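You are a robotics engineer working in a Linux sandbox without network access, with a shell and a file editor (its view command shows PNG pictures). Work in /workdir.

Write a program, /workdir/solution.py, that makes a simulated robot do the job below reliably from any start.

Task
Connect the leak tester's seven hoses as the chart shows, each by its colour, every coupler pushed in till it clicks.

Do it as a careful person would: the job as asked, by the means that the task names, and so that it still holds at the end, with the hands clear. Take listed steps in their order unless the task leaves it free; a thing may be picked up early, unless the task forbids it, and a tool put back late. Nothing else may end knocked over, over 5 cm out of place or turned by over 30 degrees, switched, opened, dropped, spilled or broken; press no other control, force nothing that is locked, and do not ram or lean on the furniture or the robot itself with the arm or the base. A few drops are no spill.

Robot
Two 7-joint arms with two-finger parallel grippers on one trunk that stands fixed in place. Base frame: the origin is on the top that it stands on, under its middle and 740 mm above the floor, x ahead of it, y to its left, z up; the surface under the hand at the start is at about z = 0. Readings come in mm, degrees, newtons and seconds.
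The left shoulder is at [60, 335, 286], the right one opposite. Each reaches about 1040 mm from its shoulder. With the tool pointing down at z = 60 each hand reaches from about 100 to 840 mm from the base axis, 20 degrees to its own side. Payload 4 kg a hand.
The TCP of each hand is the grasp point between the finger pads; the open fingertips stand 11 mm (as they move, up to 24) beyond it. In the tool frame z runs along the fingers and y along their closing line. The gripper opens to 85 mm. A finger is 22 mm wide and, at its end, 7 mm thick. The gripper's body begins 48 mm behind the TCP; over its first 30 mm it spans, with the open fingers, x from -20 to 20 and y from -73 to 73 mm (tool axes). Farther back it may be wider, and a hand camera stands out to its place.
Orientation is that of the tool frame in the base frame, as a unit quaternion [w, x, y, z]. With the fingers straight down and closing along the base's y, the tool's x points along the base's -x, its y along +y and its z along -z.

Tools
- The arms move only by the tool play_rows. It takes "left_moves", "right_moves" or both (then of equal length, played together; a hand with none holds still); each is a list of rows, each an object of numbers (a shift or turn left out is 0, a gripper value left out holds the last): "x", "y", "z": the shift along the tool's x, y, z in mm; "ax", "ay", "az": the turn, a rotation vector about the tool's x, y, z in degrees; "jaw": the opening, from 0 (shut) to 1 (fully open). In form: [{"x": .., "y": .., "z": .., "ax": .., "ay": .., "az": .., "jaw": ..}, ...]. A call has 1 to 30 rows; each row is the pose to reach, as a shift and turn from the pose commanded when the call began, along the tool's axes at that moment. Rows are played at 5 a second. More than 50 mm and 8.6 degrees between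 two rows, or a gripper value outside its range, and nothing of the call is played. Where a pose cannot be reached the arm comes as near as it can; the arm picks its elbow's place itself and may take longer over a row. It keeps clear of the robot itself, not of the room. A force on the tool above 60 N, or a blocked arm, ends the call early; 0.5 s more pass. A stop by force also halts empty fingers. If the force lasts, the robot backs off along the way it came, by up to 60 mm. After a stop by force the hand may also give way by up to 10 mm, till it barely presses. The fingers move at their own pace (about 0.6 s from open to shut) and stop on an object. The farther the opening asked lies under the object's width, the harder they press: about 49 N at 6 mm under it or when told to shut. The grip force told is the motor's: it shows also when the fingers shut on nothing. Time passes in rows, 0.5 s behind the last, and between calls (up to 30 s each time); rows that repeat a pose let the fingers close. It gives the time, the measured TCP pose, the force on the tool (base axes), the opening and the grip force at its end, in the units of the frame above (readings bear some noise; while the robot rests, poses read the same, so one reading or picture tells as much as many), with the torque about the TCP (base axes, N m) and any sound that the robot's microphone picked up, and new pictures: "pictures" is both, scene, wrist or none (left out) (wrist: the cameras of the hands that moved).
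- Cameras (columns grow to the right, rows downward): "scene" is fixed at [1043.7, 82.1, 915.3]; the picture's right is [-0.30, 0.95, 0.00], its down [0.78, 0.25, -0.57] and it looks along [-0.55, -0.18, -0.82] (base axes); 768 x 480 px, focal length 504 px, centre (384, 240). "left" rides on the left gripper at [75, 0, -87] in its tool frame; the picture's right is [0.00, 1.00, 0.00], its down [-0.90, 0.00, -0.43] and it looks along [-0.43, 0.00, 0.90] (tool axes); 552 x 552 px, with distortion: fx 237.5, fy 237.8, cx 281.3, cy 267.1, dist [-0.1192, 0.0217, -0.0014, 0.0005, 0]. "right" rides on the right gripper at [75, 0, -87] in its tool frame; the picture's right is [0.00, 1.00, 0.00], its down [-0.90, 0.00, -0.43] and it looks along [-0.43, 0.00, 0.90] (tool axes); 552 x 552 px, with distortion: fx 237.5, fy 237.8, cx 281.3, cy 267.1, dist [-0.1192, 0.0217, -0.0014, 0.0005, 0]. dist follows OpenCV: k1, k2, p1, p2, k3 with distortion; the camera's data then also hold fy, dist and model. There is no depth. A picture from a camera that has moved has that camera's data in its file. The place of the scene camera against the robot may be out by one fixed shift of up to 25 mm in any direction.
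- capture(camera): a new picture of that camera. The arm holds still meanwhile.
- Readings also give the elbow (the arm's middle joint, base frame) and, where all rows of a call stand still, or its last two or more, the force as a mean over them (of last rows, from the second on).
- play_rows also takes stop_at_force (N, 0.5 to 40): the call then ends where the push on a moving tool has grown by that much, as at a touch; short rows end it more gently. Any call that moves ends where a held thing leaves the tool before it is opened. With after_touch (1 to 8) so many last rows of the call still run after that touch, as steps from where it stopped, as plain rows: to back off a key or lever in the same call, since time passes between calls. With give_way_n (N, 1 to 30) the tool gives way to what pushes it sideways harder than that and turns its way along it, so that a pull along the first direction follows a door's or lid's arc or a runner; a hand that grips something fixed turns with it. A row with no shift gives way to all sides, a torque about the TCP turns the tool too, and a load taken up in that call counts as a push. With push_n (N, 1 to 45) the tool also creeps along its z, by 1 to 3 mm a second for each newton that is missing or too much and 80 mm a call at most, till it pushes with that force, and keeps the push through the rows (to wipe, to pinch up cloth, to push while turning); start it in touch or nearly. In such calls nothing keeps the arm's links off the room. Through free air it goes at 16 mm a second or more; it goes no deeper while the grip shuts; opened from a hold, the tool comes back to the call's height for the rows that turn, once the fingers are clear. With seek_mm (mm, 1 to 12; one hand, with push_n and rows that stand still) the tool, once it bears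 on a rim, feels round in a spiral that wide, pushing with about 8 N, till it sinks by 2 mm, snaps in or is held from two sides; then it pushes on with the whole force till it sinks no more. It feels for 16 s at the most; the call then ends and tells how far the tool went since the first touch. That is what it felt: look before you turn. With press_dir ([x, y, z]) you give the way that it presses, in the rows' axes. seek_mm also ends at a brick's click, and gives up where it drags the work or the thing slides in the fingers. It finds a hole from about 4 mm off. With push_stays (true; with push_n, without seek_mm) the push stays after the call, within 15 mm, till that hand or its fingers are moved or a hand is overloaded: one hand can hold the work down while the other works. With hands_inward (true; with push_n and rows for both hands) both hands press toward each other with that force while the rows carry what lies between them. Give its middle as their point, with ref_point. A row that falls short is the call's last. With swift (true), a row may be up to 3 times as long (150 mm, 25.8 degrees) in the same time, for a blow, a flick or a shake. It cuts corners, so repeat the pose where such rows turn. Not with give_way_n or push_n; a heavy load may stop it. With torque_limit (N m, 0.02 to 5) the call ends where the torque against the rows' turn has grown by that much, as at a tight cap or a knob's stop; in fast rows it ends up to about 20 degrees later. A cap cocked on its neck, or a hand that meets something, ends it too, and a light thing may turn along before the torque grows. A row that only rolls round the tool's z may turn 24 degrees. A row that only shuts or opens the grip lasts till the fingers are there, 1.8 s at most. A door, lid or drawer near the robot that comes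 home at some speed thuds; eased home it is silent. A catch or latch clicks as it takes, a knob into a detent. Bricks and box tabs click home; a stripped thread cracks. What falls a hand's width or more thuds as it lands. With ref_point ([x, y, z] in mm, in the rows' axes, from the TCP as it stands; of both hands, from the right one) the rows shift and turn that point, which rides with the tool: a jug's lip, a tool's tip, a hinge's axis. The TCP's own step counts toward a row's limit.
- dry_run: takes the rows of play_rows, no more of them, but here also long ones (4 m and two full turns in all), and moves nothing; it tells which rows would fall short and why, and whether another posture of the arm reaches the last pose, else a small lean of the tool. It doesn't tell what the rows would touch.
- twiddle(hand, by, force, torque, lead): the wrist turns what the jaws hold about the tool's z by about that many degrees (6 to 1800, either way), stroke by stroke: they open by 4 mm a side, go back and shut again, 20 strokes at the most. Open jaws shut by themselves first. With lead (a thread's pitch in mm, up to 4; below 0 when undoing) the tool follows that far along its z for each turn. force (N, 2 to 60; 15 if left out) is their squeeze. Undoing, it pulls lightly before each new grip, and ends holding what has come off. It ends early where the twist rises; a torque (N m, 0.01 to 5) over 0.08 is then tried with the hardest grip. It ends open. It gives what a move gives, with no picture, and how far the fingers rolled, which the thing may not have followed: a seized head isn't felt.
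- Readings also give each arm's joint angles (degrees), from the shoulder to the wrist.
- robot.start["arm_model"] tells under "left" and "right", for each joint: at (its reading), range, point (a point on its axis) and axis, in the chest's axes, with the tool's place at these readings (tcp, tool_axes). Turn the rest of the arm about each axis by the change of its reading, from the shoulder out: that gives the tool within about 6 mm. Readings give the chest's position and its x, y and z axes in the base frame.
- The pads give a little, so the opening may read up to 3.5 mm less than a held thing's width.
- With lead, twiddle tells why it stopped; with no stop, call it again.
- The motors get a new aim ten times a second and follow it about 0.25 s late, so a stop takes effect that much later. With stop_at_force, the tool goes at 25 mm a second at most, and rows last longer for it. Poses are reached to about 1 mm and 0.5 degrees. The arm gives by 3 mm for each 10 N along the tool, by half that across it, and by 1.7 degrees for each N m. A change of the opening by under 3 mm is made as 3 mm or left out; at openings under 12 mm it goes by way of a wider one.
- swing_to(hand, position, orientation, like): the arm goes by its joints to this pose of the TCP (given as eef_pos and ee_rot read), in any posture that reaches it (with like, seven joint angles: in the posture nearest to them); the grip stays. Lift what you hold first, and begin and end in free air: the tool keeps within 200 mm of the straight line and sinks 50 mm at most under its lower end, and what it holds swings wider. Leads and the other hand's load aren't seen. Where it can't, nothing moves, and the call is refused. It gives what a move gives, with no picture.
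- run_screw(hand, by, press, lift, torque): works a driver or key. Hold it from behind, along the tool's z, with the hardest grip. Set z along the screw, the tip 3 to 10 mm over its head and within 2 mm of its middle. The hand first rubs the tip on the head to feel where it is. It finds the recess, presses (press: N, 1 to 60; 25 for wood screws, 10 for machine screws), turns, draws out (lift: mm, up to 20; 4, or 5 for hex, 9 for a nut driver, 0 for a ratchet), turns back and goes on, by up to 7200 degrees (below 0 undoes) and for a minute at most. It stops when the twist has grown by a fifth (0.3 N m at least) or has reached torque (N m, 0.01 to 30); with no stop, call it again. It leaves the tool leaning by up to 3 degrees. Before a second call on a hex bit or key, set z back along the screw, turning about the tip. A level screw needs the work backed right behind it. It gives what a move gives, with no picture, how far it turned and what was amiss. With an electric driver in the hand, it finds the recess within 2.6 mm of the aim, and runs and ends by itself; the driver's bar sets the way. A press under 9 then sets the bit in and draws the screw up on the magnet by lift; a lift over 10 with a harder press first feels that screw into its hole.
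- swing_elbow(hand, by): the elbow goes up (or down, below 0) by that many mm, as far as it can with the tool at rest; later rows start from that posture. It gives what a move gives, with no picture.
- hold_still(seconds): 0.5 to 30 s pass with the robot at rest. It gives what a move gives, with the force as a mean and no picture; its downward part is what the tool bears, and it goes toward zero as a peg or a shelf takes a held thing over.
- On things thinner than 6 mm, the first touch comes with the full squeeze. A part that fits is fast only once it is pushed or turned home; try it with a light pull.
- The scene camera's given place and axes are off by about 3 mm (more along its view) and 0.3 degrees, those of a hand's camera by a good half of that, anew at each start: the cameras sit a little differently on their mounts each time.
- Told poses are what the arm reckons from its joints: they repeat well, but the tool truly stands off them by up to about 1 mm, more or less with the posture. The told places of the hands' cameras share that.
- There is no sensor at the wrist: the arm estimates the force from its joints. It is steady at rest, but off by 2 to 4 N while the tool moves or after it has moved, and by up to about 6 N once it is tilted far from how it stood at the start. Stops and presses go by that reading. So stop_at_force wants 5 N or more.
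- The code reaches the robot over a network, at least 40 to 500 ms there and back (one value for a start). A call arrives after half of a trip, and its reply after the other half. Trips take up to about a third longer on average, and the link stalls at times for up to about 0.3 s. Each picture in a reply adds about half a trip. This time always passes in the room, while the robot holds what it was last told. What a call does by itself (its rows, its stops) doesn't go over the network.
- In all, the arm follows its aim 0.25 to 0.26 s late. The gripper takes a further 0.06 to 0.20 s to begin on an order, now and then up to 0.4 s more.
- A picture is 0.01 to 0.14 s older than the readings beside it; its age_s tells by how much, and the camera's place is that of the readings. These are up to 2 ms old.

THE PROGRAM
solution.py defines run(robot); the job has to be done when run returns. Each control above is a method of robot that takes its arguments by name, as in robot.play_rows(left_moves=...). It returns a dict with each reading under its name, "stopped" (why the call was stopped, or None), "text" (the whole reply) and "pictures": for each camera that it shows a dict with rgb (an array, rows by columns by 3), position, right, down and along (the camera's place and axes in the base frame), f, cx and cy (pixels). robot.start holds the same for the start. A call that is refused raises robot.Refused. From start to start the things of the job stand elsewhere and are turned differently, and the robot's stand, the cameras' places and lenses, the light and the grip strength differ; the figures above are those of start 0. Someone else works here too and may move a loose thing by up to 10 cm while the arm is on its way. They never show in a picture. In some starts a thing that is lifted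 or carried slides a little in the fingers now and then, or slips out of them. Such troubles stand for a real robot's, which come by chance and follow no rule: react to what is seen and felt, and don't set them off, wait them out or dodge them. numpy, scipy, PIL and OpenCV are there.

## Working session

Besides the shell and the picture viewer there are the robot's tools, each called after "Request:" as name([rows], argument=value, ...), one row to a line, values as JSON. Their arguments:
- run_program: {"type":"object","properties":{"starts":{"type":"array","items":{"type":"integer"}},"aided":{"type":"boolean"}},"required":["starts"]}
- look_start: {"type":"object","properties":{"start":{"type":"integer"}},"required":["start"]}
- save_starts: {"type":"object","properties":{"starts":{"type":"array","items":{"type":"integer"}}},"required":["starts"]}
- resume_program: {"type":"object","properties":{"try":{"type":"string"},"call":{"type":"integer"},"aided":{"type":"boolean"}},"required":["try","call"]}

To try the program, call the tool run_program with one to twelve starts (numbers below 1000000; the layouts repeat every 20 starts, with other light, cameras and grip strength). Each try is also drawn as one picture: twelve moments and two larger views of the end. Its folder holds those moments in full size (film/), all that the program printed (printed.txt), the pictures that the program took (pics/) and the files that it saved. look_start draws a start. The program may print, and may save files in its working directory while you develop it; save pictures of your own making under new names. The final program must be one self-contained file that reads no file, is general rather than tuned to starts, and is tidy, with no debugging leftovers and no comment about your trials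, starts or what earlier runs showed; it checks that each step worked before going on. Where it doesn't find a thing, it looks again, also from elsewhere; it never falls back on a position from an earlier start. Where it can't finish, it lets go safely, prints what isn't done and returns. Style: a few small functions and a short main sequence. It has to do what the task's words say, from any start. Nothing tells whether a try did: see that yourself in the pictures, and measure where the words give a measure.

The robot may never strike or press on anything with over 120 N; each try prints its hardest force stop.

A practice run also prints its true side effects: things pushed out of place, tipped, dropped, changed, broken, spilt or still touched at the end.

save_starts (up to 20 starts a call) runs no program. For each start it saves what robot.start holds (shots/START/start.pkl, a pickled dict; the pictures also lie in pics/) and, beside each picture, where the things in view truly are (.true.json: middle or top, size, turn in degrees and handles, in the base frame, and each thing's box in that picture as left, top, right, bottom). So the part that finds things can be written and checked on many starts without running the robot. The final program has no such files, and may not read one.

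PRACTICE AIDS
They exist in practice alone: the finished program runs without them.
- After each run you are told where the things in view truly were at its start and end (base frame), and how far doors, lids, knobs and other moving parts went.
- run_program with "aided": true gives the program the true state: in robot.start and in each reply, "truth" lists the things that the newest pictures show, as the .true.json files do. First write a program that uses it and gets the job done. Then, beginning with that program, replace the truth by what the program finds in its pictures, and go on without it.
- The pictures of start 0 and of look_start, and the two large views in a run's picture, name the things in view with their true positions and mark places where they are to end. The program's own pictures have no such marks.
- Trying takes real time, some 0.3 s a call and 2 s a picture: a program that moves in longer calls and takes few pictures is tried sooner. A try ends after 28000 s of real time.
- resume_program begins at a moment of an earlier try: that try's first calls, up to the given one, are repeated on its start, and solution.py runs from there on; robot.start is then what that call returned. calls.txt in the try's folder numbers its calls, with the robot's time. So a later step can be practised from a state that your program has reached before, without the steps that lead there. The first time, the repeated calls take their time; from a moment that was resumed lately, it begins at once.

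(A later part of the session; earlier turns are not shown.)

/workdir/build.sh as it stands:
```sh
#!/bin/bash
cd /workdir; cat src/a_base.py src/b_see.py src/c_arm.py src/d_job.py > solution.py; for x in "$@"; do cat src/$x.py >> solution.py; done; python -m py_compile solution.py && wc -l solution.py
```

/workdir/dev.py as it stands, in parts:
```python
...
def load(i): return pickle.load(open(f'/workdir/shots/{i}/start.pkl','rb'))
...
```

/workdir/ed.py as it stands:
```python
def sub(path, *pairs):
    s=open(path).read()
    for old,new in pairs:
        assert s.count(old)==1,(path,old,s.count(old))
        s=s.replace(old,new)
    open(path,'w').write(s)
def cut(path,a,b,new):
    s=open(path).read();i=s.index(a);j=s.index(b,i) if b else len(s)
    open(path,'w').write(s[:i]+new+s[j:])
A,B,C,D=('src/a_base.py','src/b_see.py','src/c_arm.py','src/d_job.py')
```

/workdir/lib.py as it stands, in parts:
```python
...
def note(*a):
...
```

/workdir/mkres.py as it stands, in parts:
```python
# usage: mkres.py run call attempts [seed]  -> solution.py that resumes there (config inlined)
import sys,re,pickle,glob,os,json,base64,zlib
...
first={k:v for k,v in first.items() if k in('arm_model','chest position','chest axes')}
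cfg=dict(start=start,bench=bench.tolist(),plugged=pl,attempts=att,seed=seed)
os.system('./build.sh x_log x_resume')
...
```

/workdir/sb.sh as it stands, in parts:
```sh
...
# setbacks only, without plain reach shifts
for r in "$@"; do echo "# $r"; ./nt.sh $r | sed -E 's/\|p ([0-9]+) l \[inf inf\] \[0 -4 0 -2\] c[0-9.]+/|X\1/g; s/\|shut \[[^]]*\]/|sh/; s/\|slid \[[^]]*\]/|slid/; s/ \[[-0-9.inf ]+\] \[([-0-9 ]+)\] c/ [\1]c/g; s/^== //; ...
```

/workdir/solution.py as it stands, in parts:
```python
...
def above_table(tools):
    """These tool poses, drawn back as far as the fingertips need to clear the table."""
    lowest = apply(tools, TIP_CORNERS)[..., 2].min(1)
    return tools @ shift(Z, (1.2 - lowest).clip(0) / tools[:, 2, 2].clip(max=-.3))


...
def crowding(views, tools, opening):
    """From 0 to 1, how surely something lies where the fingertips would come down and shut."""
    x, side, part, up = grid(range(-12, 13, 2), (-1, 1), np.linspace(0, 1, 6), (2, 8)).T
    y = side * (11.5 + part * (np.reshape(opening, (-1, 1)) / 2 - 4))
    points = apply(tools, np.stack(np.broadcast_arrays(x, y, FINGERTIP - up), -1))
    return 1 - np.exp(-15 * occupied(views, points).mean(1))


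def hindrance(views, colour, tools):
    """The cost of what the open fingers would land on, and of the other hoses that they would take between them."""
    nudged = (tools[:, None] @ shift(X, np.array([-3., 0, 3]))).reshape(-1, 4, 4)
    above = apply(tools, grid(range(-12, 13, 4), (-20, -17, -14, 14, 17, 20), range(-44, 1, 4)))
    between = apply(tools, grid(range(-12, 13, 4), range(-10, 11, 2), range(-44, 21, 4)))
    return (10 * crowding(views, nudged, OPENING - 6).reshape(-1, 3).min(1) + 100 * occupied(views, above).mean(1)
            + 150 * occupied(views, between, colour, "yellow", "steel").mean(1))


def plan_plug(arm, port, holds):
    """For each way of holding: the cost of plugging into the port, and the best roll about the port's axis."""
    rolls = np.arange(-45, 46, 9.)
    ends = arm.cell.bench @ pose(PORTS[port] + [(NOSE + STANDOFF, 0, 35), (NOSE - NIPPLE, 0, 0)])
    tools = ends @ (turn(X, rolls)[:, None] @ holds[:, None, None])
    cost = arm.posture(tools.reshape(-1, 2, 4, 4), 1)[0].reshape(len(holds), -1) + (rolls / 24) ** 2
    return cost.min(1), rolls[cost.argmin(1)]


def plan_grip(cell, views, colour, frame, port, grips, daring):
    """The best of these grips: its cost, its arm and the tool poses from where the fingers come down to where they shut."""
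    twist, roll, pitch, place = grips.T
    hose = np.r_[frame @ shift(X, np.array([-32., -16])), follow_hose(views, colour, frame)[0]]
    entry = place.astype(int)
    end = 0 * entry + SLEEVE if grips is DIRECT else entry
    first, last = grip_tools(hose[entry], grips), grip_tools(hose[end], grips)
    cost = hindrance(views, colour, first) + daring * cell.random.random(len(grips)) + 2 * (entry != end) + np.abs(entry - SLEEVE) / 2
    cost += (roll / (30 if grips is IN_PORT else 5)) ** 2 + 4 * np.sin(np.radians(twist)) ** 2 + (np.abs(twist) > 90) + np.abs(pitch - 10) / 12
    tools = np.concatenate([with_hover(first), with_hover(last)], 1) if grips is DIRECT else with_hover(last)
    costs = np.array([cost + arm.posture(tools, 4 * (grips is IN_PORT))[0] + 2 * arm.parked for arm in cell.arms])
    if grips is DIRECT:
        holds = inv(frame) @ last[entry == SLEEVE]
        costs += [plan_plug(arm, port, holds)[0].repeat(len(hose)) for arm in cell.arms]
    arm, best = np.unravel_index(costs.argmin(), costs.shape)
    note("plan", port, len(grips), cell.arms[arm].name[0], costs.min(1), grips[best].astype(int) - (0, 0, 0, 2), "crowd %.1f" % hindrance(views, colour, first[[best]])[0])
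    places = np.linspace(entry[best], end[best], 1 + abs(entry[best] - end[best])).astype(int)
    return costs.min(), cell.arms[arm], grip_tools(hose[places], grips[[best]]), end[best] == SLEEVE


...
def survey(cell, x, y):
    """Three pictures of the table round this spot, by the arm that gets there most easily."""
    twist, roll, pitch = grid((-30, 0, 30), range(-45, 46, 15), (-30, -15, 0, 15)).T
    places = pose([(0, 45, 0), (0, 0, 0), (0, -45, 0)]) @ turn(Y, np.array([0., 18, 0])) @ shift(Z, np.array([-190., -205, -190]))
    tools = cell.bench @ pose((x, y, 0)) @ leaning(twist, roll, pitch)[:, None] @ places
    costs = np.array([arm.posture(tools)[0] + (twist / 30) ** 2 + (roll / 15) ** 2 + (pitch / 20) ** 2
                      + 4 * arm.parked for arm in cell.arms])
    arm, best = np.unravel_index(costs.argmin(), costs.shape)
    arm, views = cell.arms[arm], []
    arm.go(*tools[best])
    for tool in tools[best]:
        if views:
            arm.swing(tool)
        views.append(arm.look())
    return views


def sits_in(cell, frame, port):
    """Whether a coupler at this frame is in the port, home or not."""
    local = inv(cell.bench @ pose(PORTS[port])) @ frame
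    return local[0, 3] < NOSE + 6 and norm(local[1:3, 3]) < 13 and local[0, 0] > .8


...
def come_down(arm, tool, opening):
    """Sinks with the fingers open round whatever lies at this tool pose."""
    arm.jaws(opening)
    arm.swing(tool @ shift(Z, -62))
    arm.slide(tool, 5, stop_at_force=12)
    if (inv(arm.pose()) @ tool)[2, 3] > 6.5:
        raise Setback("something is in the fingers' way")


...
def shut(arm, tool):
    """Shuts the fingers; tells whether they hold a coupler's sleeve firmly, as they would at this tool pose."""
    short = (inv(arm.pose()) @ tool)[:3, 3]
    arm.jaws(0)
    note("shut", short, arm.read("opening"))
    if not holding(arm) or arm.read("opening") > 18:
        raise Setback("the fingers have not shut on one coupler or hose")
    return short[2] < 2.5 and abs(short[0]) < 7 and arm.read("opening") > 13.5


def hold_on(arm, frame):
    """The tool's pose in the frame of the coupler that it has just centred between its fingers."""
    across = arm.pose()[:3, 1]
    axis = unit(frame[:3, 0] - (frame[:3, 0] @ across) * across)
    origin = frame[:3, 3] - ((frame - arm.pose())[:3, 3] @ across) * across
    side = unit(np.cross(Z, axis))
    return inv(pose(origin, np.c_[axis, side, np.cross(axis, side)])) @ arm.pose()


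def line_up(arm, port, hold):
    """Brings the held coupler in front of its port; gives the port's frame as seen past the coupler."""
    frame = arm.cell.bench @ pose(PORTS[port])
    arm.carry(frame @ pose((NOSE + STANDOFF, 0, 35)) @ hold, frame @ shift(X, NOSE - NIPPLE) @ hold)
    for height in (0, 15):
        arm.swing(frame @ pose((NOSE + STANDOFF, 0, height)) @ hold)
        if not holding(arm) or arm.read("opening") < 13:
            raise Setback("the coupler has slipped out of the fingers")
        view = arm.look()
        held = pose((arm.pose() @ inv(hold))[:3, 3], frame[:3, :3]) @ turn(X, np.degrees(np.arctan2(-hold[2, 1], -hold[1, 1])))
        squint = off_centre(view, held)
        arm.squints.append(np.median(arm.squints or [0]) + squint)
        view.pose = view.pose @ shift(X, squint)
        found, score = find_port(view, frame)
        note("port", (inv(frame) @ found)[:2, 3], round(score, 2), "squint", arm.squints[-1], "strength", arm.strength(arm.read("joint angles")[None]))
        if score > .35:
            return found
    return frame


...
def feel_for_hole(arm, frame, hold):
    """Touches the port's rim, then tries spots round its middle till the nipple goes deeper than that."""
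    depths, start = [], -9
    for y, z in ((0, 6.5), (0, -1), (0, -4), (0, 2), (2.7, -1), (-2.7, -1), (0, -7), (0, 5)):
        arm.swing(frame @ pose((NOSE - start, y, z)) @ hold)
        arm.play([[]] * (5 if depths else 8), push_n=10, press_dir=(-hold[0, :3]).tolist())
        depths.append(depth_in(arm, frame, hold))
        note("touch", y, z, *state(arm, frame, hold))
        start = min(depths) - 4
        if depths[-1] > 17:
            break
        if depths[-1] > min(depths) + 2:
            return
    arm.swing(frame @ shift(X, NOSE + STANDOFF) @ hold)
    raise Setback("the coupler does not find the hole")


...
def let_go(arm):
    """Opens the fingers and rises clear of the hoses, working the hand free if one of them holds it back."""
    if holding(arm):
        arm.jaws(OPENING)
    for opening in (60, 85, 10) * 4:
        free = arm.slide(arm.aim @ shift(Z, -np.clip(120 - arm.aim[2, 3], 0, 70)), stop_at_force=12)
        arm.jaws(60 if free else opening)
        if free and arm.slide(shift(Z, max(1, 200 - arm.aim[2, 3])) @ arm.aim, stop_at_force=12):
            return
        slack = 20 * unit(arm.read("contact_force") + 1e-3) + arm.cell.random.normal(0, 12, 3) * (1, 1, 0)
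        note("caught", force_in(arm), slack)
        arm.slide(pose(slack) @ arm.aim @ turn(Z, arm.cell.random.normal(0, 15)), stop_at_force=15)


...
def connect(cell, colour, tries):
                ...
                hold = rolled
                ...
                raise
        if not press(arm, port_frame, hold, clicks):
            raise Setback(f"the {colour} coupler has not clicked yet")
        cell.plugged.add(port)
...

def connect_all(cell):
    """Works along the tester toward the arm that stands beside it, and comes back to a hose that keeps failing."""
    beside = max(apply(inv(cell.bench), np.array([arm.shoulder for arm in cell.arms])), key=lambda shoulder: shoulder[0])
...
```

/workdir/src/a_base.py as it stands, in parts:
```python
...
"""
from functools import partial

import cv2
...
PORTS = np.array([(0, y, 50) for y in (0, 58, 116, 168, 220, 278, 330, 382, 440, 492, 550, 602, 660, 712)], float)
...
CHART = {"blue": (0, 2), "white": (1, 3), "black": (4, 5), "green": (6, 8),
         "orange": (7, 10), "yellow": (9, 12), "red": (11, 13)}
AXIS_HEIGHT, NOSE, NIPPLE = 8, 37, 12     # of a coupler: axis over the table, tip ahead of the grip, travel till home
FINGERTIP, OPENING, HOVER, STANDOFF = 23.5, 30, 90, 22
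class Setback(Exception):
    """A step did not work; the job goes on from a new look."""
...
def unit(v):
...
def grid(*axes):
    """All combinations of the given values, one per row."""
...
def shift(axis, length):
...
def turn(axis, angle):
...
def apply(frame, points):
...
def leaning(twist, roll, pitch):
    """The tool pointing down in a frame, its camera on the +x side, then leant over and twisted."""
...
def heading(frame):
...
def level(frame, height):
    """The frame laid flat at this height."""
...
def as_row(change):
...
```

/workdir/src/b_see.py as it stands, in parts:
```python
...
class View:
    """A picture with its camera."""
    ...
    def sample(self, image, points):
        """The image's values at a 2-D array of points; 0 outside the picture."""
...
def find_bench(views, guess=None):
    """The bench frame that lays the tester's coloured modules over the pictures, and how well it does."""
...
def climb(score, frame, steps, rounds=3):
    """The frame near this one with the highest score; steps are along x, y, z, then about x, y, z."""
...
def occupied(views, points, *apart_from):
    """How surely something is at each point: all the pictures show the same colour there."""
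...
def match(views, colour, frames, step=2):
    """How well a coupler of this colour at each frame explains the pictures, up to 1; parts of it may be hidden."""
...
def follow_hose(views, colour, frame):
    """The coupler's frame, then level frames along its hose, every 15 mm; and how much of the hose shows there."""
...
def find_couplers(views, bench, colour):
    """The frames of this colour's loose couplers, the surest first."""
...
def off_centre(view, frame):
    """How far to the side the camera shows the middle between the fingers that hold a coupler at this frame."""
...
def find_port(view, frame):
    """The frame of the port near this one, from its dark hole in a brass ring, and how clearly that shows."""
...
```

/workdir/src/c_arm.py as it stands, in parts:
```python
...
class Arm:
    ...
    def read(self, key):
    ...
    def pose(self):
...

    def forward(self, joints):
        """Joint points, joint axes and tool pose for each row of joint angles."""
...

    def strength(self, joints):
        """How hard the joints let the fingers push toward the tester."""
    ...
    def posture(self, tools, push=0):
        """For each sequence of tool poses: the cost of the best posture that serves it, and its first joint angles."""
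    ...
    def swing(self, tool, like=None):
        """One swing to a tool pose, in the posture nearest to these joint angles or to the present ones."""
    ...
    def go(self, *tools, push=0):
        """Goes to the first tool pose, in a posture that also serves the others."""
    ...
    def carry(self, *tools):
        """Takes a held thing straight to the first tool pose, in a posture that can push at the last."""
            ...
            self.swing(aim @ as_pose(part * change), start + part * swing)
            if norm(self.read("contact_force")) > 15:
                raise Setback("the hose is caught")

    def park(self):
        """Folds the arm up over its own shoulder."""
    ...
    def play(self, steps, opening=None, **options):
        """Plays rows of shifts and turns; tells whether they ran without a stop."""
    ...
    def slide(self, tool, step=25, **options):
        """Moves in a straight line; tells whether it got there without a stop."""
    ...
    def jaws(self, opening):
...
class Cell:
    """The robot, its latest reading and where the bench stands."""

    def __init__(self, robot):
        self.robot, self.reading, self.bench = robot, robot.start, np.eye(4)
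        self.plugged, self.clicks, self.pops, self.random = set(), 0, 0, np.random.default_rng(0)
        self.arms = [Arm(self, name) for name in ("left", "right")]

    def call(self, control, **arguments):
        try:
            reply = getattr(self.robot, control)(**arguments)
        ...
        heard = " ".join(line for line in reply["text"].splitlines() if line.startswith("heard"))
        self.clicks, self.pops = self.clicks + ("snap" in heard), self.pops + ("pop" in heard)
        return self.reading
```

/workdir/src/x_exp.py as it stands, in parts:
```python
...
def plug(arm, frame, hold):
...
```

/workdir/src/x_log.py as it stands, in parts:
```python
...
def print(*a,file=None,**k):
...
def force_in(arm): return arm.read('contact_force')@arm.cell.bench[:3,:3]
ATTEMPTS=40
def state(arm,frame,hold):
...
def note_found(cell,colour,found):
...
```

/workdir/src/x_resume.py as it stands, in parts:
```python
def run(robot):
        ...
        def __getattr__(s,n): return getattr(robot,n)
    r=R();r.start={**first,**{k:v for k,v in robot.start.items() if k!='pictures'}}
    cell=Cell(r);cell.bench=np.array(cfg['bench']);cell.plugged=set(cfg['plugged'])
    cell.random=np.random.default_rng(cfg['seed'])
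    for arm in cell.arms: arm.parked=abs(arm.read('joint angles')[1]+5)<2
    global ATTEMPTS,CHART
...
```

```bash
cd /workdir && cp -r src old/src_v6a && cat > src/d_job.py <<'E'

# ---------------------------------------------------------------- looking for the work

def locate_bench(cell):
    """Finds the tester in the three cameras' pictures; while it does not show, the hands rise for a wider look."""
    pictures = cell.reading["pictures"]
    for _ in range(4):
        views = {name: View(picture) for name, picture in pictures.items()}
        bench, score = find_bench(views.values())
        if score > 30:
            return find_bench([views["left"], views["right"]], bench)[0]
        for arm in cell.arms:
            arm.slide(shift(Z, 50) @ arm.aim, stop_at_force=10)
        pictures = {name: cell.call("capture", camera=name)["pictures"][name] for name in pictures}
    raise Setback("the tester is not in sight")


def survey(cell, x, y):
    """Three pictures of the table round this spot, by the arm that gets there most easily."""
    twist, roll, pitch = grid((-30, 0, 30), range(-45, 46, 15), (-30, -15, 0, 15)).T
    places = pose([(0, 45, 0), (0, 0, 0), (0, -45, 0)]) @ turn(Y, [0, 18, 0]) @ shift(Z, [-190, -205, -190])
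    tools = cell.bench @ pose((x, y, 0)) @ leaning(twist, roll, pitch)[:, None] @ places
    costs = np.array([arm.posture(tools)[0] + 4 * arm.parked for arm in cell.arms])
    costs += (twist / 30) ** 2 + (roll / 15) ** 2 + (pitch / 20) ** 2
    arm, best = np.unravel_index(costs.argmin(), costs.shape)
    arm, views = cell.arms[arm], []
    arm.go(*tools[best])
    for tool in tools[best]:
        if views:
            arm.slide(tool, 35)
        views.append(arm.look())
    return views


def sits_in(cell, frame, port):
    """Whether a coupler at this frame is in the port, home or not."""
    local = inv(cell.mouth(port)) @ frame
    return local[0, 3] < NOSE + 6 and norm(local[1:3, 3]) < 13 and local[0, 0] > .8


def assign(cell, views, colour, frames, vacant):
    """Which coupler goes into which port: each to its own side of the hose's bend, unless it sits in a port."""
    if len(frames) == 2:
        first, second = (inv(cell.bench) @ follow_hose(views, colour, frame)[0][5] for frame in frames)
        ports = vacant if np.cross((first + second)[:3, 0], (second - first)[:3, 3])[2] > 0 else vacant[::-1]
    else:
        ports = sorted(vacant, key=lambda port: norm((cell.mouth(port) - frames[0])[:3, 3]))
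    if any(sits_in(cell, frame, port) for frame, port in zip(frames, ports[::-1])):
        ports = ports[::-1]
    return dict(zip(ports, frames))


class End:
    """A coupler that is not home yet: where the pictures show it and its mate, and the port that it goes into."""

    def __init__(self, cell, views, colour, port, frames):
        other, frame = sum(CHART[colour]) - port, frames[port]
        self.views, self.colour, self.port, self.side = views, colour, port, np.sign(port - other)
        self.mate = (inv(cell.bench) @ frames[other])[:3, 3] if other in frames else PORTS[other] + (NOSE - NIPPLE) * X
        self.seated = sits_in(cell, frame, port)
        self.frame = pose(np.r_[frame[:2, 3], PORTS[port, 2]], cell.bench[:3, :3]) if self.seated else frame


def find_ends(cell, colour):
    """The ends of this hose that are still to be plugged in, looked for from up to five places."""
    vacant = [port for port in CHART[colour] if port not in cell.plugged]
    middle = PORTS[list(CHART[colour]), 1].mean()
    for look, (x, y) in enumerate(((55, -10), (130, -10), (70, -170), (70, 150), (55, -40))):
        x, y = (x, np.clip(middle + y, 0, 730)) + cell.random.uniform(-1, 1, 2) * (8, 15)
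        views = survey(cell, x, y)
        frames = find_couplers(views, cell.bench, colour)[:len(vacant)]
        note_found(cell, colour, frames)
        if len(frames) == len(vacant) or frames and look:
            frames = assign(cell, views, colour, frames, vacant)
            return [End(cell, views, colour, port, frames) for port in frames]
    raise Setback(f"no loose {colour} coupler is in sight")


# ---------------------------------------------------------------- planning

# Ways to grip: twist, roll, pitch, and the place where the fingers come down.
# Places 0 and 1 are at the coupler's nose, then comes the sleeve, and the others lie along the hose.
SLEEVE = 2
TO_PLUG = grid([0], (-4, 0, 4), (0, 5, 10, 15, 25, 35), range(10))
TO_SHIFT = grid((-25, 0, 25, 155, 180, 205), [0], range(-50, 41, 10), range(SLEEVE, 10))
IN_PORT = grid([0], range(-48, 49, 8), (0, 5, 10, 20, 30, 40), [SLEEVE])
TIP_CORNERS = grid((-11, 11), (-21, 21), [FINGERTIP])

Grip = namedtuple("Grip", "cost arm way on_sleeve to_plug")


def above_table(tools):
    """These tool poses, drawn back as far as the fingertips need to clear the table."""
    lowest = apply(tools, TIP_CORNERS)[..., 2].min(-1)
    return tools @ shift(Z, (1.2 - lowest).clip(0) / tools[..., 2, 2].clip(max=-.3))


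def grip_tools(frames, grips):
    """The tool poses for these ways to grip at these frames, with the fingertips past the axis."""
    twist, roll, pitch, _ = grips.T
    along = -np.cos(np.radians(twist)) * np.sign(pitch) * (np.abs(pitch) - 10).clip(0) / 4
    return above_table(frames @ shift(X, along) @ leaning(twist, roll, pitch) @ shift(Z, 10 - FINGERTIP))


def with_hover(tools):
    return np.stack([tools @ shift(Z, -HOVER), tools], -3)


def crowding(views, tools, opening):
    """From 0 to 1, how surely something lies where the fingertips would come down and shut."""
    x, side, part, up = grid(range(-12, 13, 2), (-1, 1), np.linspace(0, 1, 6), (2, 8)).T
    y = side * (11.5 + part * (np.reshape(opening, (-1, 1)) / 2 - 4))
    points = apply(tools, np.stack(np.broadcast_arrays(x, y, FINGERTIP - up), -1))
    return 1 - np.exp(-15 * occupied(views, points).mean(1))


def hindrance(end, tools):
    """The cost of what the open fingers would land on, and of the other hoses that they would take between them."""
    nudged = (tools[:, None] @ shift(X, [-3, 0, 3])).reshape(-1, 4, 4)
    above = apply(tools, grid(range(-12, 13, 4), (-20, -17, -14, 14, 17, 20), range(-44, 1, 4)))
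    between = apply(tools, grid(range(-12, 13, 4), range(-10, 11, 2), range(-44, 21, 4)))
    return (10 * crowding(end.views, nudged, OPENING - 6).reshape(-1, 3).min(1)
            + 100 * occupied(end.views, above).mean(1)
            + 150 * occupied(end.views, between, end.colour, "yellow", "steel").mean(1))


def plan_plug(arm, port, holds):
    """For each way of holding: the cost of plugging into the port, and the best roll about the port's axis."""
    rolls = np.arange(-45, 46, 9.)
    stations = arm.cell.mouth(port) @ pose([(NOSE + STANDOFF, 0, 35), (NOSE - NIPPLE, 0, 0)])
    tools = stations @ (turn(X, rolls)[:, None] @ holds[:, None, None])
    cost = arm.posture(tools.reshape(-1, 2, 4, 4), 1)[0].reshape(len(holds), -1) + (rolls / 24) ** 2
    return cost.min(1), rolls[cost.argmin(1)]


def plan_grip(cell, end, grips, daring):
    """The best of these ways to grip, with the tool poses from where the fingers come down to where they shut."""
    twist, roll, pitch, entry = *grips.T[:3], grips[:, 3].astype(int)
    goal = np.full_like(entry, SLEEVE) if grips is TO_PLUG else entry
    places = np.r_[end.frame @ shift(X, [-32, -16]), follow_hose(end.views, end.colour, end.frame)[0]]
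    first, last = grip_tools(places[entry], grips), grip_tools(places[goal], grips)
    cost = hindrance(end, first) + 2 * (entry != goal) + np.abs(entry - SLEEVE) / 2 + np.abs(pitch - 10) / 12
    cost += (roll / (30 if end.seated else 5)) ** 2 + 4 * np.sin(np.radians(twist)) ** 2 + (np.abs(twist) > 90)
    cost += daring * cell.random.random(len(grips))
    tools = np.concatenate([with_hover(first), with_hover(last)], 1) if grips is TO_PLUG else with_hover(last)
    costs = np.array([cost + arm.posture(tools, 4 * end.seated)[0] + 2 * arm.parked for arm in cell.arms])
    if grips is TO_PLUG:
        holds = inv(end.frame) @ last[entry == SLEEVE]
        costs += [plan_plug(arm, end.port, holds)[0].repeat(len(places)) for arm in cell.arms]
    arm, best = np.unravel_index(costs.argmin(), costs.shape)
    note("plan", end.port, len(grips), cell.arms[arm].name[0], costs.min(1), grips[best].astype(int) - (0, 0, 0, 2), "crowd %.1f" % hindrance(end, first[[best]])[0])
    passed = np.linspace(entry[best], goal[best], 1 + abs(entry[best] - goal[best])).astype(int)
    way = grip_tools(places[passed], grips[[best]])
    return Grip(costs.min(), cell.arms[arm], way, goal[best] == SLEEVE, grips is not TO_SHIFT)


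def knock_on(cell, end):
    """The cost of where plugging this end first would leave its mate: under a plugged coupler, or close beside it."""
    spread = end.side * (PORTS[end.port, 1] - end.mate[1])
    landing = PORTS[end.port, 1] - end.side * max(spread, 70)
    return 15 * sum(np.exp(-((landing - PORTS[port, 1]) / 35) ** 2) for port in cell.plugged) + max(0, 115 - spread) / 12


def choose(cell, ends, tries):
    """The end to work on and its grip. The more tries have failed, the more the choice varies."""
    daring = min(2 * tries, 10)
    plans = [(end, plan_grip(cell, end, IN_PORT if end.seated else TO_PLUG, daring)) for end in ends]
    ranks = [min(grip.cost, 25) + knock_on(cell, end) + 2 * daring * cell.random.random() - 99 * end.seated
             for end, grip in plans]
    end, grip = plans[np.argmin(ranks)]
    if not end.seated and (np.isinf(grip.cost) or tries % 3 == 2):
        grip = plan_grip(cell, end, TO_SHIFT, daring)
    if np.isinf(grip.cost):
        raise Setback(f"a {end.colour} coupler lies out of reach")
    return end, grip


def plan_draw(arm, end):
    """The tool pose from which the held coupler's nose can rise without taking another hose along."""
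    back, side = grid((0, 25, 40, 55, 70), (0, -20, 20)).T
    flat = level(end.frame, end.frame[2, 3])
    moves = pose(np.c_[back, side, 0 * back] @ flat[:3, :3].T)
    column = apply(moves @ flat, grid(range(-42, -9, 4), range(-12, 13, 4), range(10, 60, 3)))
    off_nut = norm(column - (end.frame @ shift(X, -19))[:3, 3], axis=-1) > 28
    hoses = np.maximum(occupied(end.views, column, end.colour, "yellow", "steel"),
                       occupied(end.views, column, end.colour, "steel") * off_nut).mean(1)
    tools = shift(Z, 6) @ moves @ arm.aim
    cost = 6 * (1 - np.exp(-100 * hoses)) + np.abs(back - 25) / 15 + np.abs(side) / 12
    cost += (arm.posture(tools[:, None])[0] - 5).clip(0)
    note("draw", back[cost.argmin()], side[cost.argmin()], (200 * hoses[[3, cost.argmin()]]))
    return tools[cost.argmin()]


def plan_lay_down(arm, end, hold):
    """The tool pose that lays the held end on a free spot, within reach and on its own side of its mate."""
    cell, tool, view = arm.cell, arm.pose(), end.views[0]
    here = inv(cell.bench) @ tool @ inv(hold)
    x, y, yaw = grid(range(75, 200, 15), here[1, 3] + np.arange(-90, 91, 15), range(-50, 51, 25)).T
    frames = cell.bench @ pose(np.c_[x, y, 0 * x + AXIS_HEIGHT]) @ turn(Z, yaw)
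    tools = shift(Z, 2 - apply(frames @ hold, TIP_CORNERS)[..., 2].min(1)) @ frames @ hold
    around = apply(frames, grid(range(-36, 30, 4), range(-26, 27, 4), (-4, 2, 14, 26, 38)))
    way = np.linspace(tool[:3, 3], tools[:, :3, 3], 12, axis=1)[:, :, None] * (1, 1, 0)
    way = (way + grid((-8, 0, 8), (-8, 0, 8), (30, 42))).reshape(len(x), -1, 3)
    cost = 80 * occupied(end.views, around, end.colour).mean(1) + 20 * occupied(end.views, way, end.colour).mean(1)
    cost += 2 * view.sample(1 - view.seen, around).mean(1) + np.hypot(x - here[0, 3], y - here[1, 3]) / 60
    cost += (60 - end.side * (y - end.mate[1])).clip(0) / 5
    cost += (np.hypot(x - end.mate[0], y - end.mate[1]) - 150).clip(0) / 25
    cost += np.abs(yaw + 15 * end.side) / 50 + np.abs(yaw - heading(here)) / 80 + np.abs(x - 100) / 100
    best, usual = np.argsort(cost)[:250], leaning(0, 0, 3) @ shift(Z, -17)
    cost = cost[best] + arm.posture(np.stack([tool + 0 * tools[best], tools[best]], 1))[0].clip(max=99)
    plugging = np.array([plan_plug(each, end.port, usual[None])[0].clip(max=99) for each in cell.arms])
    taking = [each.posture(with_hover(frames[best] @ usual))[0] for each in cell.arms]
    cost += (taking + plugging - plugging.min()).min(0).clip(max=x[best] / 10)
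    note("lay down", x[best[cost.argmin()]], y[best[cost.argmin()]].round(), yaw[best[cost.argmin()]], cost.min().round(1))
    return tools[best[cost.argmin()]]


# ---------------------------------------------------------------- taking a coupler and letting it go

def look_closely(arm, colour, frame, slack):
    """The coupler's frame within about this slack of the given one, whether it shows clearly, and the picture."""
    view = arm.look()

    def score(tries):
        return match([view], colour, tries) - (norm((tries - frame)[:, :3, 3], axis=1) / (2.5 * slack)) ** 2

    x, y, yaw = grid(range(-slack, slack + 1, 2), range(-10, 11, 2), (-15, 0, 15)).T
    tries = frame @ shift(X, x) @ shift(Y, y) @ turn(Z, yaw)
    found, clarity = climb(score, tries[score(tries).argmax()], (1, 1, 0, 0, 0, 4))
    note("hover", (inv(frame) @ found)[:2, 3], round(heading(inv(frame) @ found)), round(clarity, 2))
    return found, clarity > .2, view


def come_down(arm, tool, opening):
    """Sinks with the fingers open round whatever lies at this tool pose."""
    arm.jaws(opening)
    arm.swing(tool @ shift(Z, -62))
    arm.slide(tool, 5, stop_at_force=12)
    if (inv(arm.pose()) @ tool)[2, 3] > 6.5:
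        raise Setback("something is in the fingers' way")
    return tool


def come_round(arm, end, way, insist):
    """Brings the open fingers round the sleeve by this way, looking as it goes; gives the tool pose aimed at."""
    way = inv(end.frame) @ way
    end.frame, clear, view = look_closely(arm, end.colour, end.frame, 10)
    if not clear and not insist:
        raise Setback(f"the {end.colour} coupler is no longer where it was")
    tools = above_table(end.frame @ way)
    along, across, narrower = grid((-3, 0, 3), (-2, 0, 2), (0, 4, 8)).T
    entries = tools[0] @ shift(X, along) @ shift(Y, across)
    cost = 4 * crowding([view], entries, OPENING - narrower)
    best = (cost + (along / 6) ** 2 + (np.abs(across) + narrower / 2) ** 2 / 25).argmin()
    tool = come_down(arm, entries[best], OPENING - narrower[best])
    if len(way) > 1:
        all(arm.slide(tool, 6, stop_at_force=15) for tool in tools[1:])
        note("slid", (inv(tools[-1]) @ arm.pose())[:3, 3], force_in(arm))
        frame, clear, _ = look_closely(arm, end.colour, arm.pose() @ inv(way[-1]), 24)
        end.frame = frame if clear else end.frame
        tool = above_table(end.frame @ way[-1])
        arm.slide(tool, 6, stop_at_force=15)
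    return tool


def centred_hold(arm, frame):
    """The tool's pose in the frame of the coupler that it has just centred between its fingers."""
    across = arm.pose()[:3, 1]
    axis = unit(frame[:3, 0] - (frame[:3, 0] @ across) * across)
    origin = frame[:3, 3] - ((frame - arm.pose())[:3, 3] @ across) * across
    side = unit(np.cross(Z, axis))
    return inv(pose(origin, np.c_[axis, side, np.cross(axis, side)])) @ arm.pose()


def take(arm, end, grip, insist):
    """Shuts the fingers on the end. Gives the tool's pose in the coupler's frame, and whether that hold can plug."""
    tool = come_round(arm, end, grip.way, insist) if grip.on_sleeve else come_down(arm, grip.way[0], OPENING - 4)
    short = (inv(arm.pose()) @ tool)[:3, 3]
    arm.jaws(0)
    note("shut", short, arm.read("opening"))
    if not 2 < arm.held_width() < 18:
        raise Setback("the fingers have not shut on one coupler or hose")
    if not grip.to_plug:
        return inv(level(end.frame, end.frame[2, 3])) @ arm.pose(), False
    return centred_hold(arm, end.frame), short[2] < 2.5 and abs(short[0]) < 7 and arm.held_width() > 13.5


def lift(arm, end):
    """Draws the held coupler out from under whatever covers it, then lifts it above the ports."""
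    arm.slide(plan_draw(arm, end), stop_at_force=15)
    if not arm.slide(shift(Z, max(25, 82 - end.frame[2, 3])) @ arm.aim, stop_at_force=15):
        raise Setback("the hose is caught")


def lay_down(arm, tool):
    """Draws the held end low over the table, under the hanging hoses, to this tool pose."""
    arm.slide(shift(Z, max(0, tool[2, 3] + 18 - arm.aim[2, 3])) @ arm.aim, stop_at_force=15)
    arm.slide(shift(Z, 18) @ tool, 10, stop_at_force=20)
    arm.slide(shift(Z, tool[2, 3] - arm.aim[2, 3]) @ arm.aim, 5, stop_at_force=15)


def let_go(arm):
    """Opens the fingers and rises clear of the hoses, working the hand free if one of them holds it back."""
    if arm.held_width():
        arm.jaws(OPENING)
    for opening in (60, 85, 10) * 4:
        free = arm.slide(arm.aim @ shift(Z, -np.clip(120 - arm.aim[2, 3], 0, 70)), stop_at_force=12)
        arm.jaws(60 if free else opening)
        if free and arm.slide(shift(Z, max(1, 200 - arm.aim[2, 3])) @ arm.aim, stop_at_force=12):
            return
        slack = 20 * unit(arm.read("contact_force") + 1e-3) + arm.cell.random.normal(0, 12, 3) * (1, 1, 0)
        note("caught", force_in(arm), slack)
        arm.slide(pose(slack) @ arm.aim @ turn(Z, arm.cell.random.normal(0, 15)), stop_at_force=15)


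# ---------------------------------------------------------------- plugging in

def line_up(arm, mouth, hold):
    """Brings the held coupler in front of a port's mouth; gives that mouth's frame as seen past the coupler."""
    arm.carry(mouth @ pose((NOSE + STANDOFF, 0, 35)) @ hold, mouth @ shift(X, NOSE - NIPPLE) @ hold)
    roll = turn(X, np.degrees(np.arctan2(-hold[2, 1], -hold[1, 1])))
    for height in (0, 15):
        arm.swing(mouth @ pose((NOSE + STANDOFF, 0, height)) @ hold)
        if arm.held_width() < 13:
            raise Setback("the coupler has slipped out of the fingers")
        view = arm.look()
        squint = off_centre(view, pose((arm.pose() @ inv(hold))[:3, 3], mouth[:3, :3]) @ roll)
        arm.squints.append(np.median(arm.squints or [0]) + squint)
        view.pose = view.pose @ shift(X, squint)
        found, score = find_port(view, mouth)
        note("port", (inv(mouth) @ found)[:2, 3], round(score, 2), "squint", arm.squints[-1], "strength", arm.strength(arm.read("joint angles")[None]))
        if score > .35:
            return found
    return mouth


def depth_in(arm, mouth, hold):
    return NOSE - (inv(mouth) @ arm.pose() @ inv(hold))[0, 3]


def feel_for_hole(arm, mouth, hold):
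    """Touches the port's rim, then tries spots round its middle till the nipple goes deeper than that."""
    depths, start = [], -9
    for y, z in ((0, 6.5), (0, -1), (0, -4), (0, 2), (2.7, -1), (-2.7, -1), (0, -7), (0, 5)):
        arm.swing(mouth @ pose((NOSE - start, y, z)) @ hold)
        arm.play([[]] * (5 if depths else 8), push_n=10, press_dir=(-hold[0, :3]).tolist())
        depths.append(depth_in(arm, mouth, hold))
        note("touch", y, z, *state(arm, mouth, hold))
        start = min(depths) - 4
        if depths[-1] > 17:
            break
        if depths[-1] > min(depths) + 2:
            return
    arm.swing(mouth @ shift(X, NOSE + STANDOFF) @ hold)
    raise Setback("the coupler does not find the hole")


def press(arm, mouth, hold, clicks):
    """Pushes till a new click is heard: steadily at first, keeping the yielding wrist straight, then in firmer strokes."""
    def straight(step):
        return pose((arm.pose() @ inv(hold))[:3, 3], mouth[:3, :3]) @ pose(step) @ hold

    arm.swing(straight((0, 0, 0)))
    deepest, strokes = depth_in(arm, mouth, hold) + 14, [34, 42, 47, 51, 53]
    for _ in range(16):
        force, lead = arm.read("contact_force") @ mouth[:3, :3], as_row(inv(arm.pose()) @ arm.aim)
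        if arm.cell.clicks > clicks or not strokes or depth_in(arm, mouth, hold) > deepest:
            break
        if force[0] < 23 and norm(lead[:3]) < 22:
            arm.slide(arm.aim @ inv(arm.pose()) @ straight(np.r_[-7 if force[0] < 14 else -4, force[1:] / 5]))
        else:
            arm.play(np.outer((.4, .8, 1, 1, 1, .3, 0), lead * (strokes.pop(0) / max(force[0], 19) - 1)))
        note("press", *state(arm, mouth, hold), len(strokes))
    arm.swing(straight((0, 0, 0)))
    return arm.cell.clicks > clicks


def stays_in(arm, mouth, hold):
    """Tries the held coupler with a light pull, which draws it out unless it is home."""
    depth = depth_in(arm, mouth, hold)
    arm.play([[]] * 8, push_n=10, press_dir=hold[0, :3].tolist())
    note("pull", *state(arm, mouth, hold))
    return depth_in(arm, mouth, hold) > depth - 5


def plug_in(arm, end, hold):
    """Takes the held coupler from the table into its port and pushes it; tells whether it clicked."""
    lift(arm, end)
    hold, clicks = turn(X, plan_plug(arm, end.port, hold[None])[1][0]) @ hold, arm.cell.clicks
    mouth = line_up(arm, arm.cell.mouth(end.port), hold)
    feel_for_hole(arm, mouth, hold)
    return press(arm, mouth, hold, clicks)


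def push_home(arm, end, hold):
    """Pushes a coupler that already sits in its port. One that will not go home comes out again."""
    mouth = arm.cell.mouth(end.port)
    if press(arm, mouth, hold, arm.cell.clicks) or stays_in(arm, mouth, hold):
        return True
    arm.slide(mouth @ shift(X, NOSE + 35) @ hold, stop_at_force=15)
    raise Setback(f"the {end.colour} coupler will not go home")


# ---------------------------------------------------------------- the job

def work_on(arm, end, grip, insist):
    """Takes the end and tells whether it has gone home. Where that is not to be, lays it down in a better place."""
    hold, can_plug = take(arm, end, grip, insist)
    try:
        if end.seated:
            return push_home(arm, end, hold)
        if can_plug:
            return plug_in(arm, end, hold)
        raise Setback(f"the {end.colour} coupler needs another grip")
    except Setback:
        if arm.held_width():
            lay_down(arm, plan_lay_down(arm, end, hold))
        raise


def connect(cell, colour, tries):
    """One try at one end of a hose, from a new look."""
    end, grip = choose(cell, find_ends(cell, colour), tries)
    arm, tool = grip.arm, grip.way[-1]
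    arm.go(*with_hover(tool), grip.way[0], tool, push=4 * end.seated)
    try:
        if not work_on(arm, end, grip, insist=tries > 0):
            raise Setback(f"the {colour} coupler has not clicked yet")
        cell.plugged.add(end.port)
        note("PLUGGED", end.port)
    finally:
        let_go(arm)


def connect_all(cell):
    """Works along the tester toward the arm that stands beside it, and comes back to a hose that keeps failing."""
    x, y, _ = max(apply(inv(cell.bench), np.array([arm.shoulder for arm in cell.arms])).tolist())
    tries = dict.fromkeys(sorted(CHART, key=CHART.get, reverse=bool(y < PORTS[:, 1].mean())), 0)
    for _ in range(ATTEMPTS):
        if not cell.unfinished() and cell.doubted:
            cell.plugged.remove(cell.doubted.pop())
        if not cell.unfinished():
            return
        colour = min((colour for colour in tries if colour in cell.unfinished()), key=lambda name: tries[name] // 14)
        note("==", colour, tries[colour], cell.reading["time"])
        try:
            connect(cell, colour, tries[colour])
            tries[colour] = 0
        except Setback as setback:
            note("!!", setback)
            tries[colour] += 1


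def run(robot):
    cell = Cell(robot)
    try:
        cell.bench = locate_bench(cell)
        connect_all(cell)
        for arm in cell.arms:
            arm.park()
    except Setback as setback:
        print("Stopped:", setback)
    print("Not connected: " + ", ".join(cell.unfinished()) if cell.unfinished() else "All seven hoses are connected.")
E
python - <<'E'
from ed import *
sub(A,("from functools import partial\n","from collections import namedtuple\nfrom functools import partial\n"))
sub(C,("""    def forward(self, joints):""","""    def held_width(self):
        \"\"\"The width of what the fingers grip, or 0.\"\"\"
        return float(self.read("opening")) if self.read("finger_force") > 15 and self.read("opening") > 2 else 0

    def forward(self, joints):"""),
("""        self.plugged, self.clicks, self.pops, self.random = set(), 0, 0, np.random.default_rng(0)
""","""        self.plugged, self.doubted, self.clicks, self.random = set(), set(), 0, np.random.default_rng(0)
"""),
("""    def call(self, control, **arguments):
""","""    def mouth(self, port):
        return self.bench @ pose(PORTS[port])

    def unfinished(self):
        return [colour for colour, ports in CHART.items() if not self.plugged.issuperset(ports)]

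    def call(self, control, **arguments):
        \"\"\"Works a control and listens: a snap is a coupler going home, a pop puts all plugged ones in doubt.\"\"\"
"""),
("""        self.clicks, self.pops = self.clicks + ("snap" in heard), self.pops + ("pop" in heard)
""","""        self.clicks += "snap" in heard
        if "pop" in heard:
            self.doubted |= self.plugged
"""),
('"""The robot, its latest reading and where the bench stands."""','"""The robot, its latest reading, where the bench stands and which ports are plugged."""'))
E
cat src/x_resume.py; cat > q3.py <<'E'
from lib import *
o=[]
for i in range(20):
    S=load(i);v={n:View(p) for n,p in S['pictures'].items()};b,s=find_bench(v.values());o.append((round(float(s)),round(float(find_bench([v['left'],v['right']],b)[1]))))
print(o)
E
python q3.py
```

```text
def run(robot):
    import json
    cfg=json.load(open('/workdir/resume.json'))
    first=pickle.load(open('/workdir/shots/%d/start.pkl'%(cfg['start']%20),'rb'))
    class R:
        Refused=robot.Refused
        def __getattr__(s,n): return getattr(robot,n)
    r=R();r.start={**first,**{k:v for k,v in robot.start.items() if k!='pictures'}}
    cell=Cell(r);cell.bench=np.array(cfg['bench']);cell.plugged=set(cfg['plugged'])
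    cell.random=np.random.default_rng(cfg['seed'])
    for arm in cell.arms: arm.parked=abs(arm.read('joint angles')[1]+5)<2
    global ATTEMPTS,CHART
    ATTEMPTS=cfg['attempts']
    attempt=connect_all(cell)
    print("not connected:", sorted(set(range(14)) - cell.plugged), "tries", attempt, "pops", cell.pops)
[(161, 99), (139, 99), (150, 109), (180, 119), (159, 105), (166, 110), (153, 106), (163, 106), (171, 104), (177, 110), (151, 105), (155, 91), (161, 96), (163, 102), (175, 119), (170, 107), (166, 110), (164, 107), (154, 110), (171, 119)]
```

```bash
cd /workdir && python - <<'E'
from ed import *
sub(D,("if score > 30:","if score > 80:"),
("""        if arm.held_width():
            lay_down(""","""        if arm.held_width() and not sits_in(arm.cell, arm.pose() @ inv(hold), end.port):
            lay_down("""))
sub('src/x_resume.py',("""    attempt=connect_all(cell)
    print("not connected:", sorted(set(range(14)) - cell.plugged), "tries", attempt, "pops", cell.pops)""","""    cell.doubted=set(cfg.get('doubted',[]))
    connect_all(cell)
    print("not connected: %s"%cell.unfinished())"""))
sub('src/x_log.py',("ATTEMPTS=40","ATTEMPTS=60"))
sub('mkres.py',("seed=seed)","seed=seed,doubted=eval(sys.argv[5]) if len(sys.argv)>5 else [])"))
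E
cat > st.py <<'E'
import sys,re,glob
for d in sorted(sum((glob.glob('runs/'+a+'*') for a in sys.argv[1:]),[])):
    o=[]
    for blk in open(d+'/notes.txt').read().split('== ')[1:]:
        col=blk.split()[0]
        r=next((c for k,c in (('PLUGGED','P'),('not clicked','n'),('not go home','N'),('another grip','r'),('not shut','e'),("fingers' way",'w'),('the hole','h'),('slipped','s'),('in sight','v'),('no longer','m'),('is caught','c'),('out of reach','o'),('was stopped','!')) if k in blk),'?')
        if not o or o[-1][0]!=col: o.append([col,''])
        o[-1][1]+=r
    L=open(d+'/log.txt').read()
    print(d[5:].replace('start',''),' '.join(c[:3]+':'+s for c,s in o if s!='PP'),*[w.upper()+str(L.count(w)) for w in ('leant','pop','thud','REFUSED','passed its limit') if w in L])
E
grep -n "^== " runs/020_start22/notes.txt | sed -n 11,13p; sed -n 360,367p runs/020_start22/log.txt | cut -c1-100;  sed -n 405,411p runs/020_start22/log.txt | cut -c1-100; sed -n 405,411p runs/020_start22/calls.txt | cut -c1-100; python mkres.py 020_start22 408 5
```

```text
129:== black 0 633.7
142:== black 0 698.5
162:== black 1 777.5
360 play_ r 688.4 [ 29.3 218.2  67.7] [ 30  31   1 120 -19  33 -58] [19.9 -1.9 -1. ] 15.6  ['heard: 
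361 swing r 689.4 [ 29.3 218.2  67.7] [ 30  31   1 120 -19  33 -58] [ 0.8  0.1 -1.8] 15.6  []
362 play_ r 690.5 [ 29.2 218.2  67.6] [ 30  31   1 120 -19  33 -58] [ 0.2 -0.1 -1.9] 30.0  []
363 play_ r 693.3 [ 38.5 218.4 119.6] [ 30  24   4 117 -16  43 -60] [-0.7 -0.6 -2.4] 30.0  []
364 play_ r 694.5 [ 38.6 218.4 119.3] [ 30  24   4 117 -16  43 -60] [-0.6 -0.6 -2.1] 60.0  []
365 play_ r 698.5 [ 38.6 218.3 200.4] [ 32  16   5 110 -13  58 -65] [-0.5 -1.9 -1.3] 60.0  []
366 swing r 701.8 [ 62.3 189.5 190.3] [ 72  16  50 118 -15  53 -59] [-1.1  0.3 -1.5] 60.0  []
367 captu r 701.8 [ 62.3 189.5 190.3] [ 72  16  50 118 -15  53 -59] [-1.1  0.3 -1.5] 60.0  
405 swing r 768.3 [ 35.7 276.4  67.7] [ 33  35   3 109 -18  40 -61] [ 1.3  0.1 -1.6] 15.6  []
406 play_ r 769.6 [ 35.2 276.2  67.5] [ 33  35   3 109 -18  40 -61] [-0.4 -0.4 -1.1] 30.0  []
407 play_ r 772.4 [ 45.  276.2 119.4] [ 33  30   5 106 -16  48 -62] [ 0.1  0.  -1.4] 30.0  []
408 play_ r 773.5 [ 44.4 275.3 119.2] [ 33  30   5 106 -16  48 -62] [ 0.5  0.6 -1.2] 60.0  []
409 play_ r 777.5 [ 44.5 275.6 200.3] [ 34  23   6 100 -14  61 -66] [-0.8  0.8 -1.5] 60.0  []
410 swing r 780.6 [ 58.  186.2 190. ] [ 73  15  50 118 -14  53 -60] [-1.3  0.8 -1.2] 60.0  []
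411 captu r 780.6 [ 58.  186.2 190. ] [ 73  15  50 118 -14  53 -60] [-1.3  0.8 -1.2] 60.0  
405 768.3 s swing_to
406 769.6 s play_rows
407 772.4 s play_rows
408 773.5 s play_rows
409 777.5 s play_rows
410 780.6 s swing_to
411 780.8 s capture
1069 solution.py
[11, 13, 9, 12, 10, 7, 8, 6, 4]
```

```bash
cd /workdir && python mkres.py 020_start22 409 5 0 "[4]" && sed -i 's/^    global ATTEMPTS,CHART/    global ATTEMPTS,CHART\n    cell.plugged|={0,1,2,3}/' solution.py && python -m py_compile solution.py && tail -22 solution.py | cut -c1-160
```

```text
1069 solution.py
[11, 13, 9, 12, 10, 7, 8, 6, 4]
    return r
Cell.call=_logged

def note_fit(*a): pass

def run(robot):
    import json
    cfg={'start': 22, 'bench': [[0.7046342099635947, 0.7095707365365209, 0.0, 166.8187857165943], [-0.7095707365365209, 0.7046342099635947, 0.0, -243.3007375034
    first={'chest position': [0.1, 0.2, 285.9], 'chest axes': [[1.0, -0.0002, 0.0], [0.0002, 1.0, 0.0], [0.0, 0.0, 1.0]], 'arm_model': {'left': {'at': [1.69, 17
    class R:
        Refused=robot.Refused
        def __getattr__(s,n): return getattr(robot,n)
    r=R();r.start={**first,**{k:v for k,v in robot.start.items() if k!='pictures'}}
    cell=Cell(r);cell.bench=np.array(cfg['bench']);cell.plugged=set(cfg['plugged'])
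    cell.random=np.random.default_rng(cfg['seed'])
    for arm in cell.arms: arm.parked=abs(arm.read('joint angles')[1]+5)<2
    global ATTEMPTS,CHART
    cell.plugged|={0,1,2,3}
    ATTEMPTS=cfg['attempts']
    cell.doubted=set(cfg.get('doubted',[]))
    connect_all(cell)
    print("not connected: %s"%cell.unfinished())
```

Request:
resume_program(try="020_start22", call=409)

```text
start 22: the program ran to its end; ended at 961 s after 102 calls; force stops 0; side effects: none; picture: runs/021_start22/film.png
truly, at the start (base frame, mm): blue hose middle [215.0, -416.0, 3.0]; blue coupler middle [161.0, -328.0, 8.0], turned 17.0 degrees; blue coupler middle [211.0, -313.0, 8.0], turned 17.0 degrees; white hose middle [448.0, -297.0, 9.0]; white coupler middle [347.0, -288.0, 8.0], turned 70.0 degrees; white coupler middle [361.0, -245.0, 8.0], turned 73.0 degrees; black hose middle [493.0, -271.0, 21.0]; black coupler middle [451.0, -179.0, 8.0], turned 30.0 degrees; black coupler middle [489.0, -174.0, 10.0], turned 92.0 degrees; green hose middle [453.0, -194.0, 4.0]; green coupler middle [366.0, -141.0, 8.0], turned 41.0 degrees; green coupler middle [403.0, -103.0, 8.0], turned 44.0 degrees; orange hose middle [545.0, -84.0, 3.0]; orange coupler middle [461.0, -27.0, 8.0], turned 41.0 degrees; orange coupler middle [500.0, 7.0, 8.0], turned 41.0 degrees; yellow hose middle [713.0, 58.0, 3.0]
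truly, at the end (base frame, mm): blue hose middle [215.0, -416.0, 3.0]; blue coupler middle [161.0, -328.0, 8.0], turned 17.0 degrees; blue coupler middle [211.0, -313.0, 8.0], turned 17.0 degrees; white hose middle [449.0, -293.0, 4.0]; white coupler middle [347.0, -288.0, 9.0], turned 73.0 degrees; white coupler middle [360.0, -246.0, 9.0], turned 76.0 degrees; black hose middle [424.0, -153.0, 37.0]; black coupler middle [335.0, -103.0, 50.0], turned 45.0 degrees; black coupler middle [376.0, -62.0, 51.0], turned 44.0 degrees; green hose middle [454.0, -48.0, 70.0]; green coupler middle [412.0, -25.0, 51.0], turned 45.0 degrees; green coupler middle [490.0, 52.0, 50.0], turned 43.0 degrees; orange hose middle [573.0, 9.0, 34.0]; orange coupler middle [449.0, 12.0, 49.0], turned 44.0 degrees; orange coupler middle [568.0, 130.0, 50.0], turned 44.0 degrees; yellow hose middle [650.0, 86.0, 36.0]
not connected: []
```

```bash
cd /workdir && grep -v "^touch" runs/021_start22/notes.txt | cut -c1-130
```

```text
== black 0 777.5
[2] [4] [6] found [ 34 281  46]y5t-12
plan 5 78 r [28.5  1.5] [ 0  8 10  0] crowd 0.4
[9] hover [ 2.5 -1. ] 1 0.74
shut [-0.1 -0.6 -0.4] 15.6
press depth 0.1 [-1.4 -0.4] [0 0 0] F [10 -4  0] 5
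press depth 0.5 [-1.2 -0.1] [ 0 -1  0] F [21 -5  0] 5
press depth 0.7 [-1.3 -0.3] [0 0 0] F [25 -4  0] 5
press depth 1.1 [-1.3 -0.1] [0 0 0] F [25 -4  0] 4
press depth 1.8 [-1.5  0.2] [0 0 0] F [23 -4 -1] 3
press depth 2.3 [-1.6  0.2] [0 0 0] F [24 -5 -1] 2
press depth 2.3 [-1.6  0.3] [0 0 0] F [25 -5 -1] 1
press depth 2.3 [-1.7  0.3] [0 0 0] F [24 -4 -2] 0
pull depth -16.3 [-1.5 -0.4] [0 0 0] F [-2  1 -1]
lay down 105.0 294.0 0.0 2.1
!! the black coupler will not go home
== black 1 838.7
[35] [37] [39] found [ 99 286  21]y-26t-28
plan 5 180 r [inf 2.8] [ 0  0 10  0] crowd 0.0
[42] hover [ 2.3 -1.5] -4 0.63
shut [-0.1 -0.3 -0.7] 15.2
draw 40.0 0.0 [0.5 0. ]
[54] port [ 2.  -1.6] 1.27 squint 2.5 strength [50.1]
press depth 0.4 [-0.1  2.3] [ 0 -1 -1] F [11 -1 -1] 5
press depth 2.4 [-0.1  2.1] [0 0 0] F [18 -1 -2] 5
press depth 2.4 [-0.   2.2] [0 0 0] F [24 -1 -1] 5
press depth 2.5 [-0.  2.] [0 0 0] F [24 -1 -4] 4
press depth 5.0 [-0.   1.6] [0 0 0] F [21 -1 -3] 3
press depth 5.1 [-0.   1.7] [0 0 0] F [26 -2 -1] 3
press depth 11.3 [ 0.1 -0.6] [0 0 0] F [18  1 -7] heard: snap 2
PLUGGED 5
== black 0 911.5
[77] [79] [81] found [ 29 218  46]y-1t-14
plan 4 78 r [26.5  1.1] [ 0  0 10  0] crowd 0.0
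[83] hover [3.2 1. ] -1 0.61
shut [0.  0.1 0.2] 15.6
press depth 5.0 [-1.6  0.4] [0 0 0] F [11 -2 -1] 5
press depth 5.1 [-1.7  0.5] [ 0 -1  0] F [24 -4  0] 5
press depth 5.2 [-1.8  0.4] [ 0 -1  0] F [23 -4  0] 4
press depth 5.2 [-1.7  0.4] [ 0 -1  0] F [30 -3 -1] 4
press depth 8.2 [-1.6  0.1] [0 0 0] F [26 -3 -2] 3
press depth 8.6 [-1.6  0.1] [0 0 0] F [26 -3 -2] 2
press depth 8.9 [-1.6  0.1] [0 0 0] F [24 -2 -2] 1
press depth 9.2 [-1.5  0.1] [0 0 0] F [24 -2 -2] 0
pull depth 9.1 [-1.4 -0.2] [0 0 0] F [-10   0  -1]
PLUGGED 4
not connected: []
```

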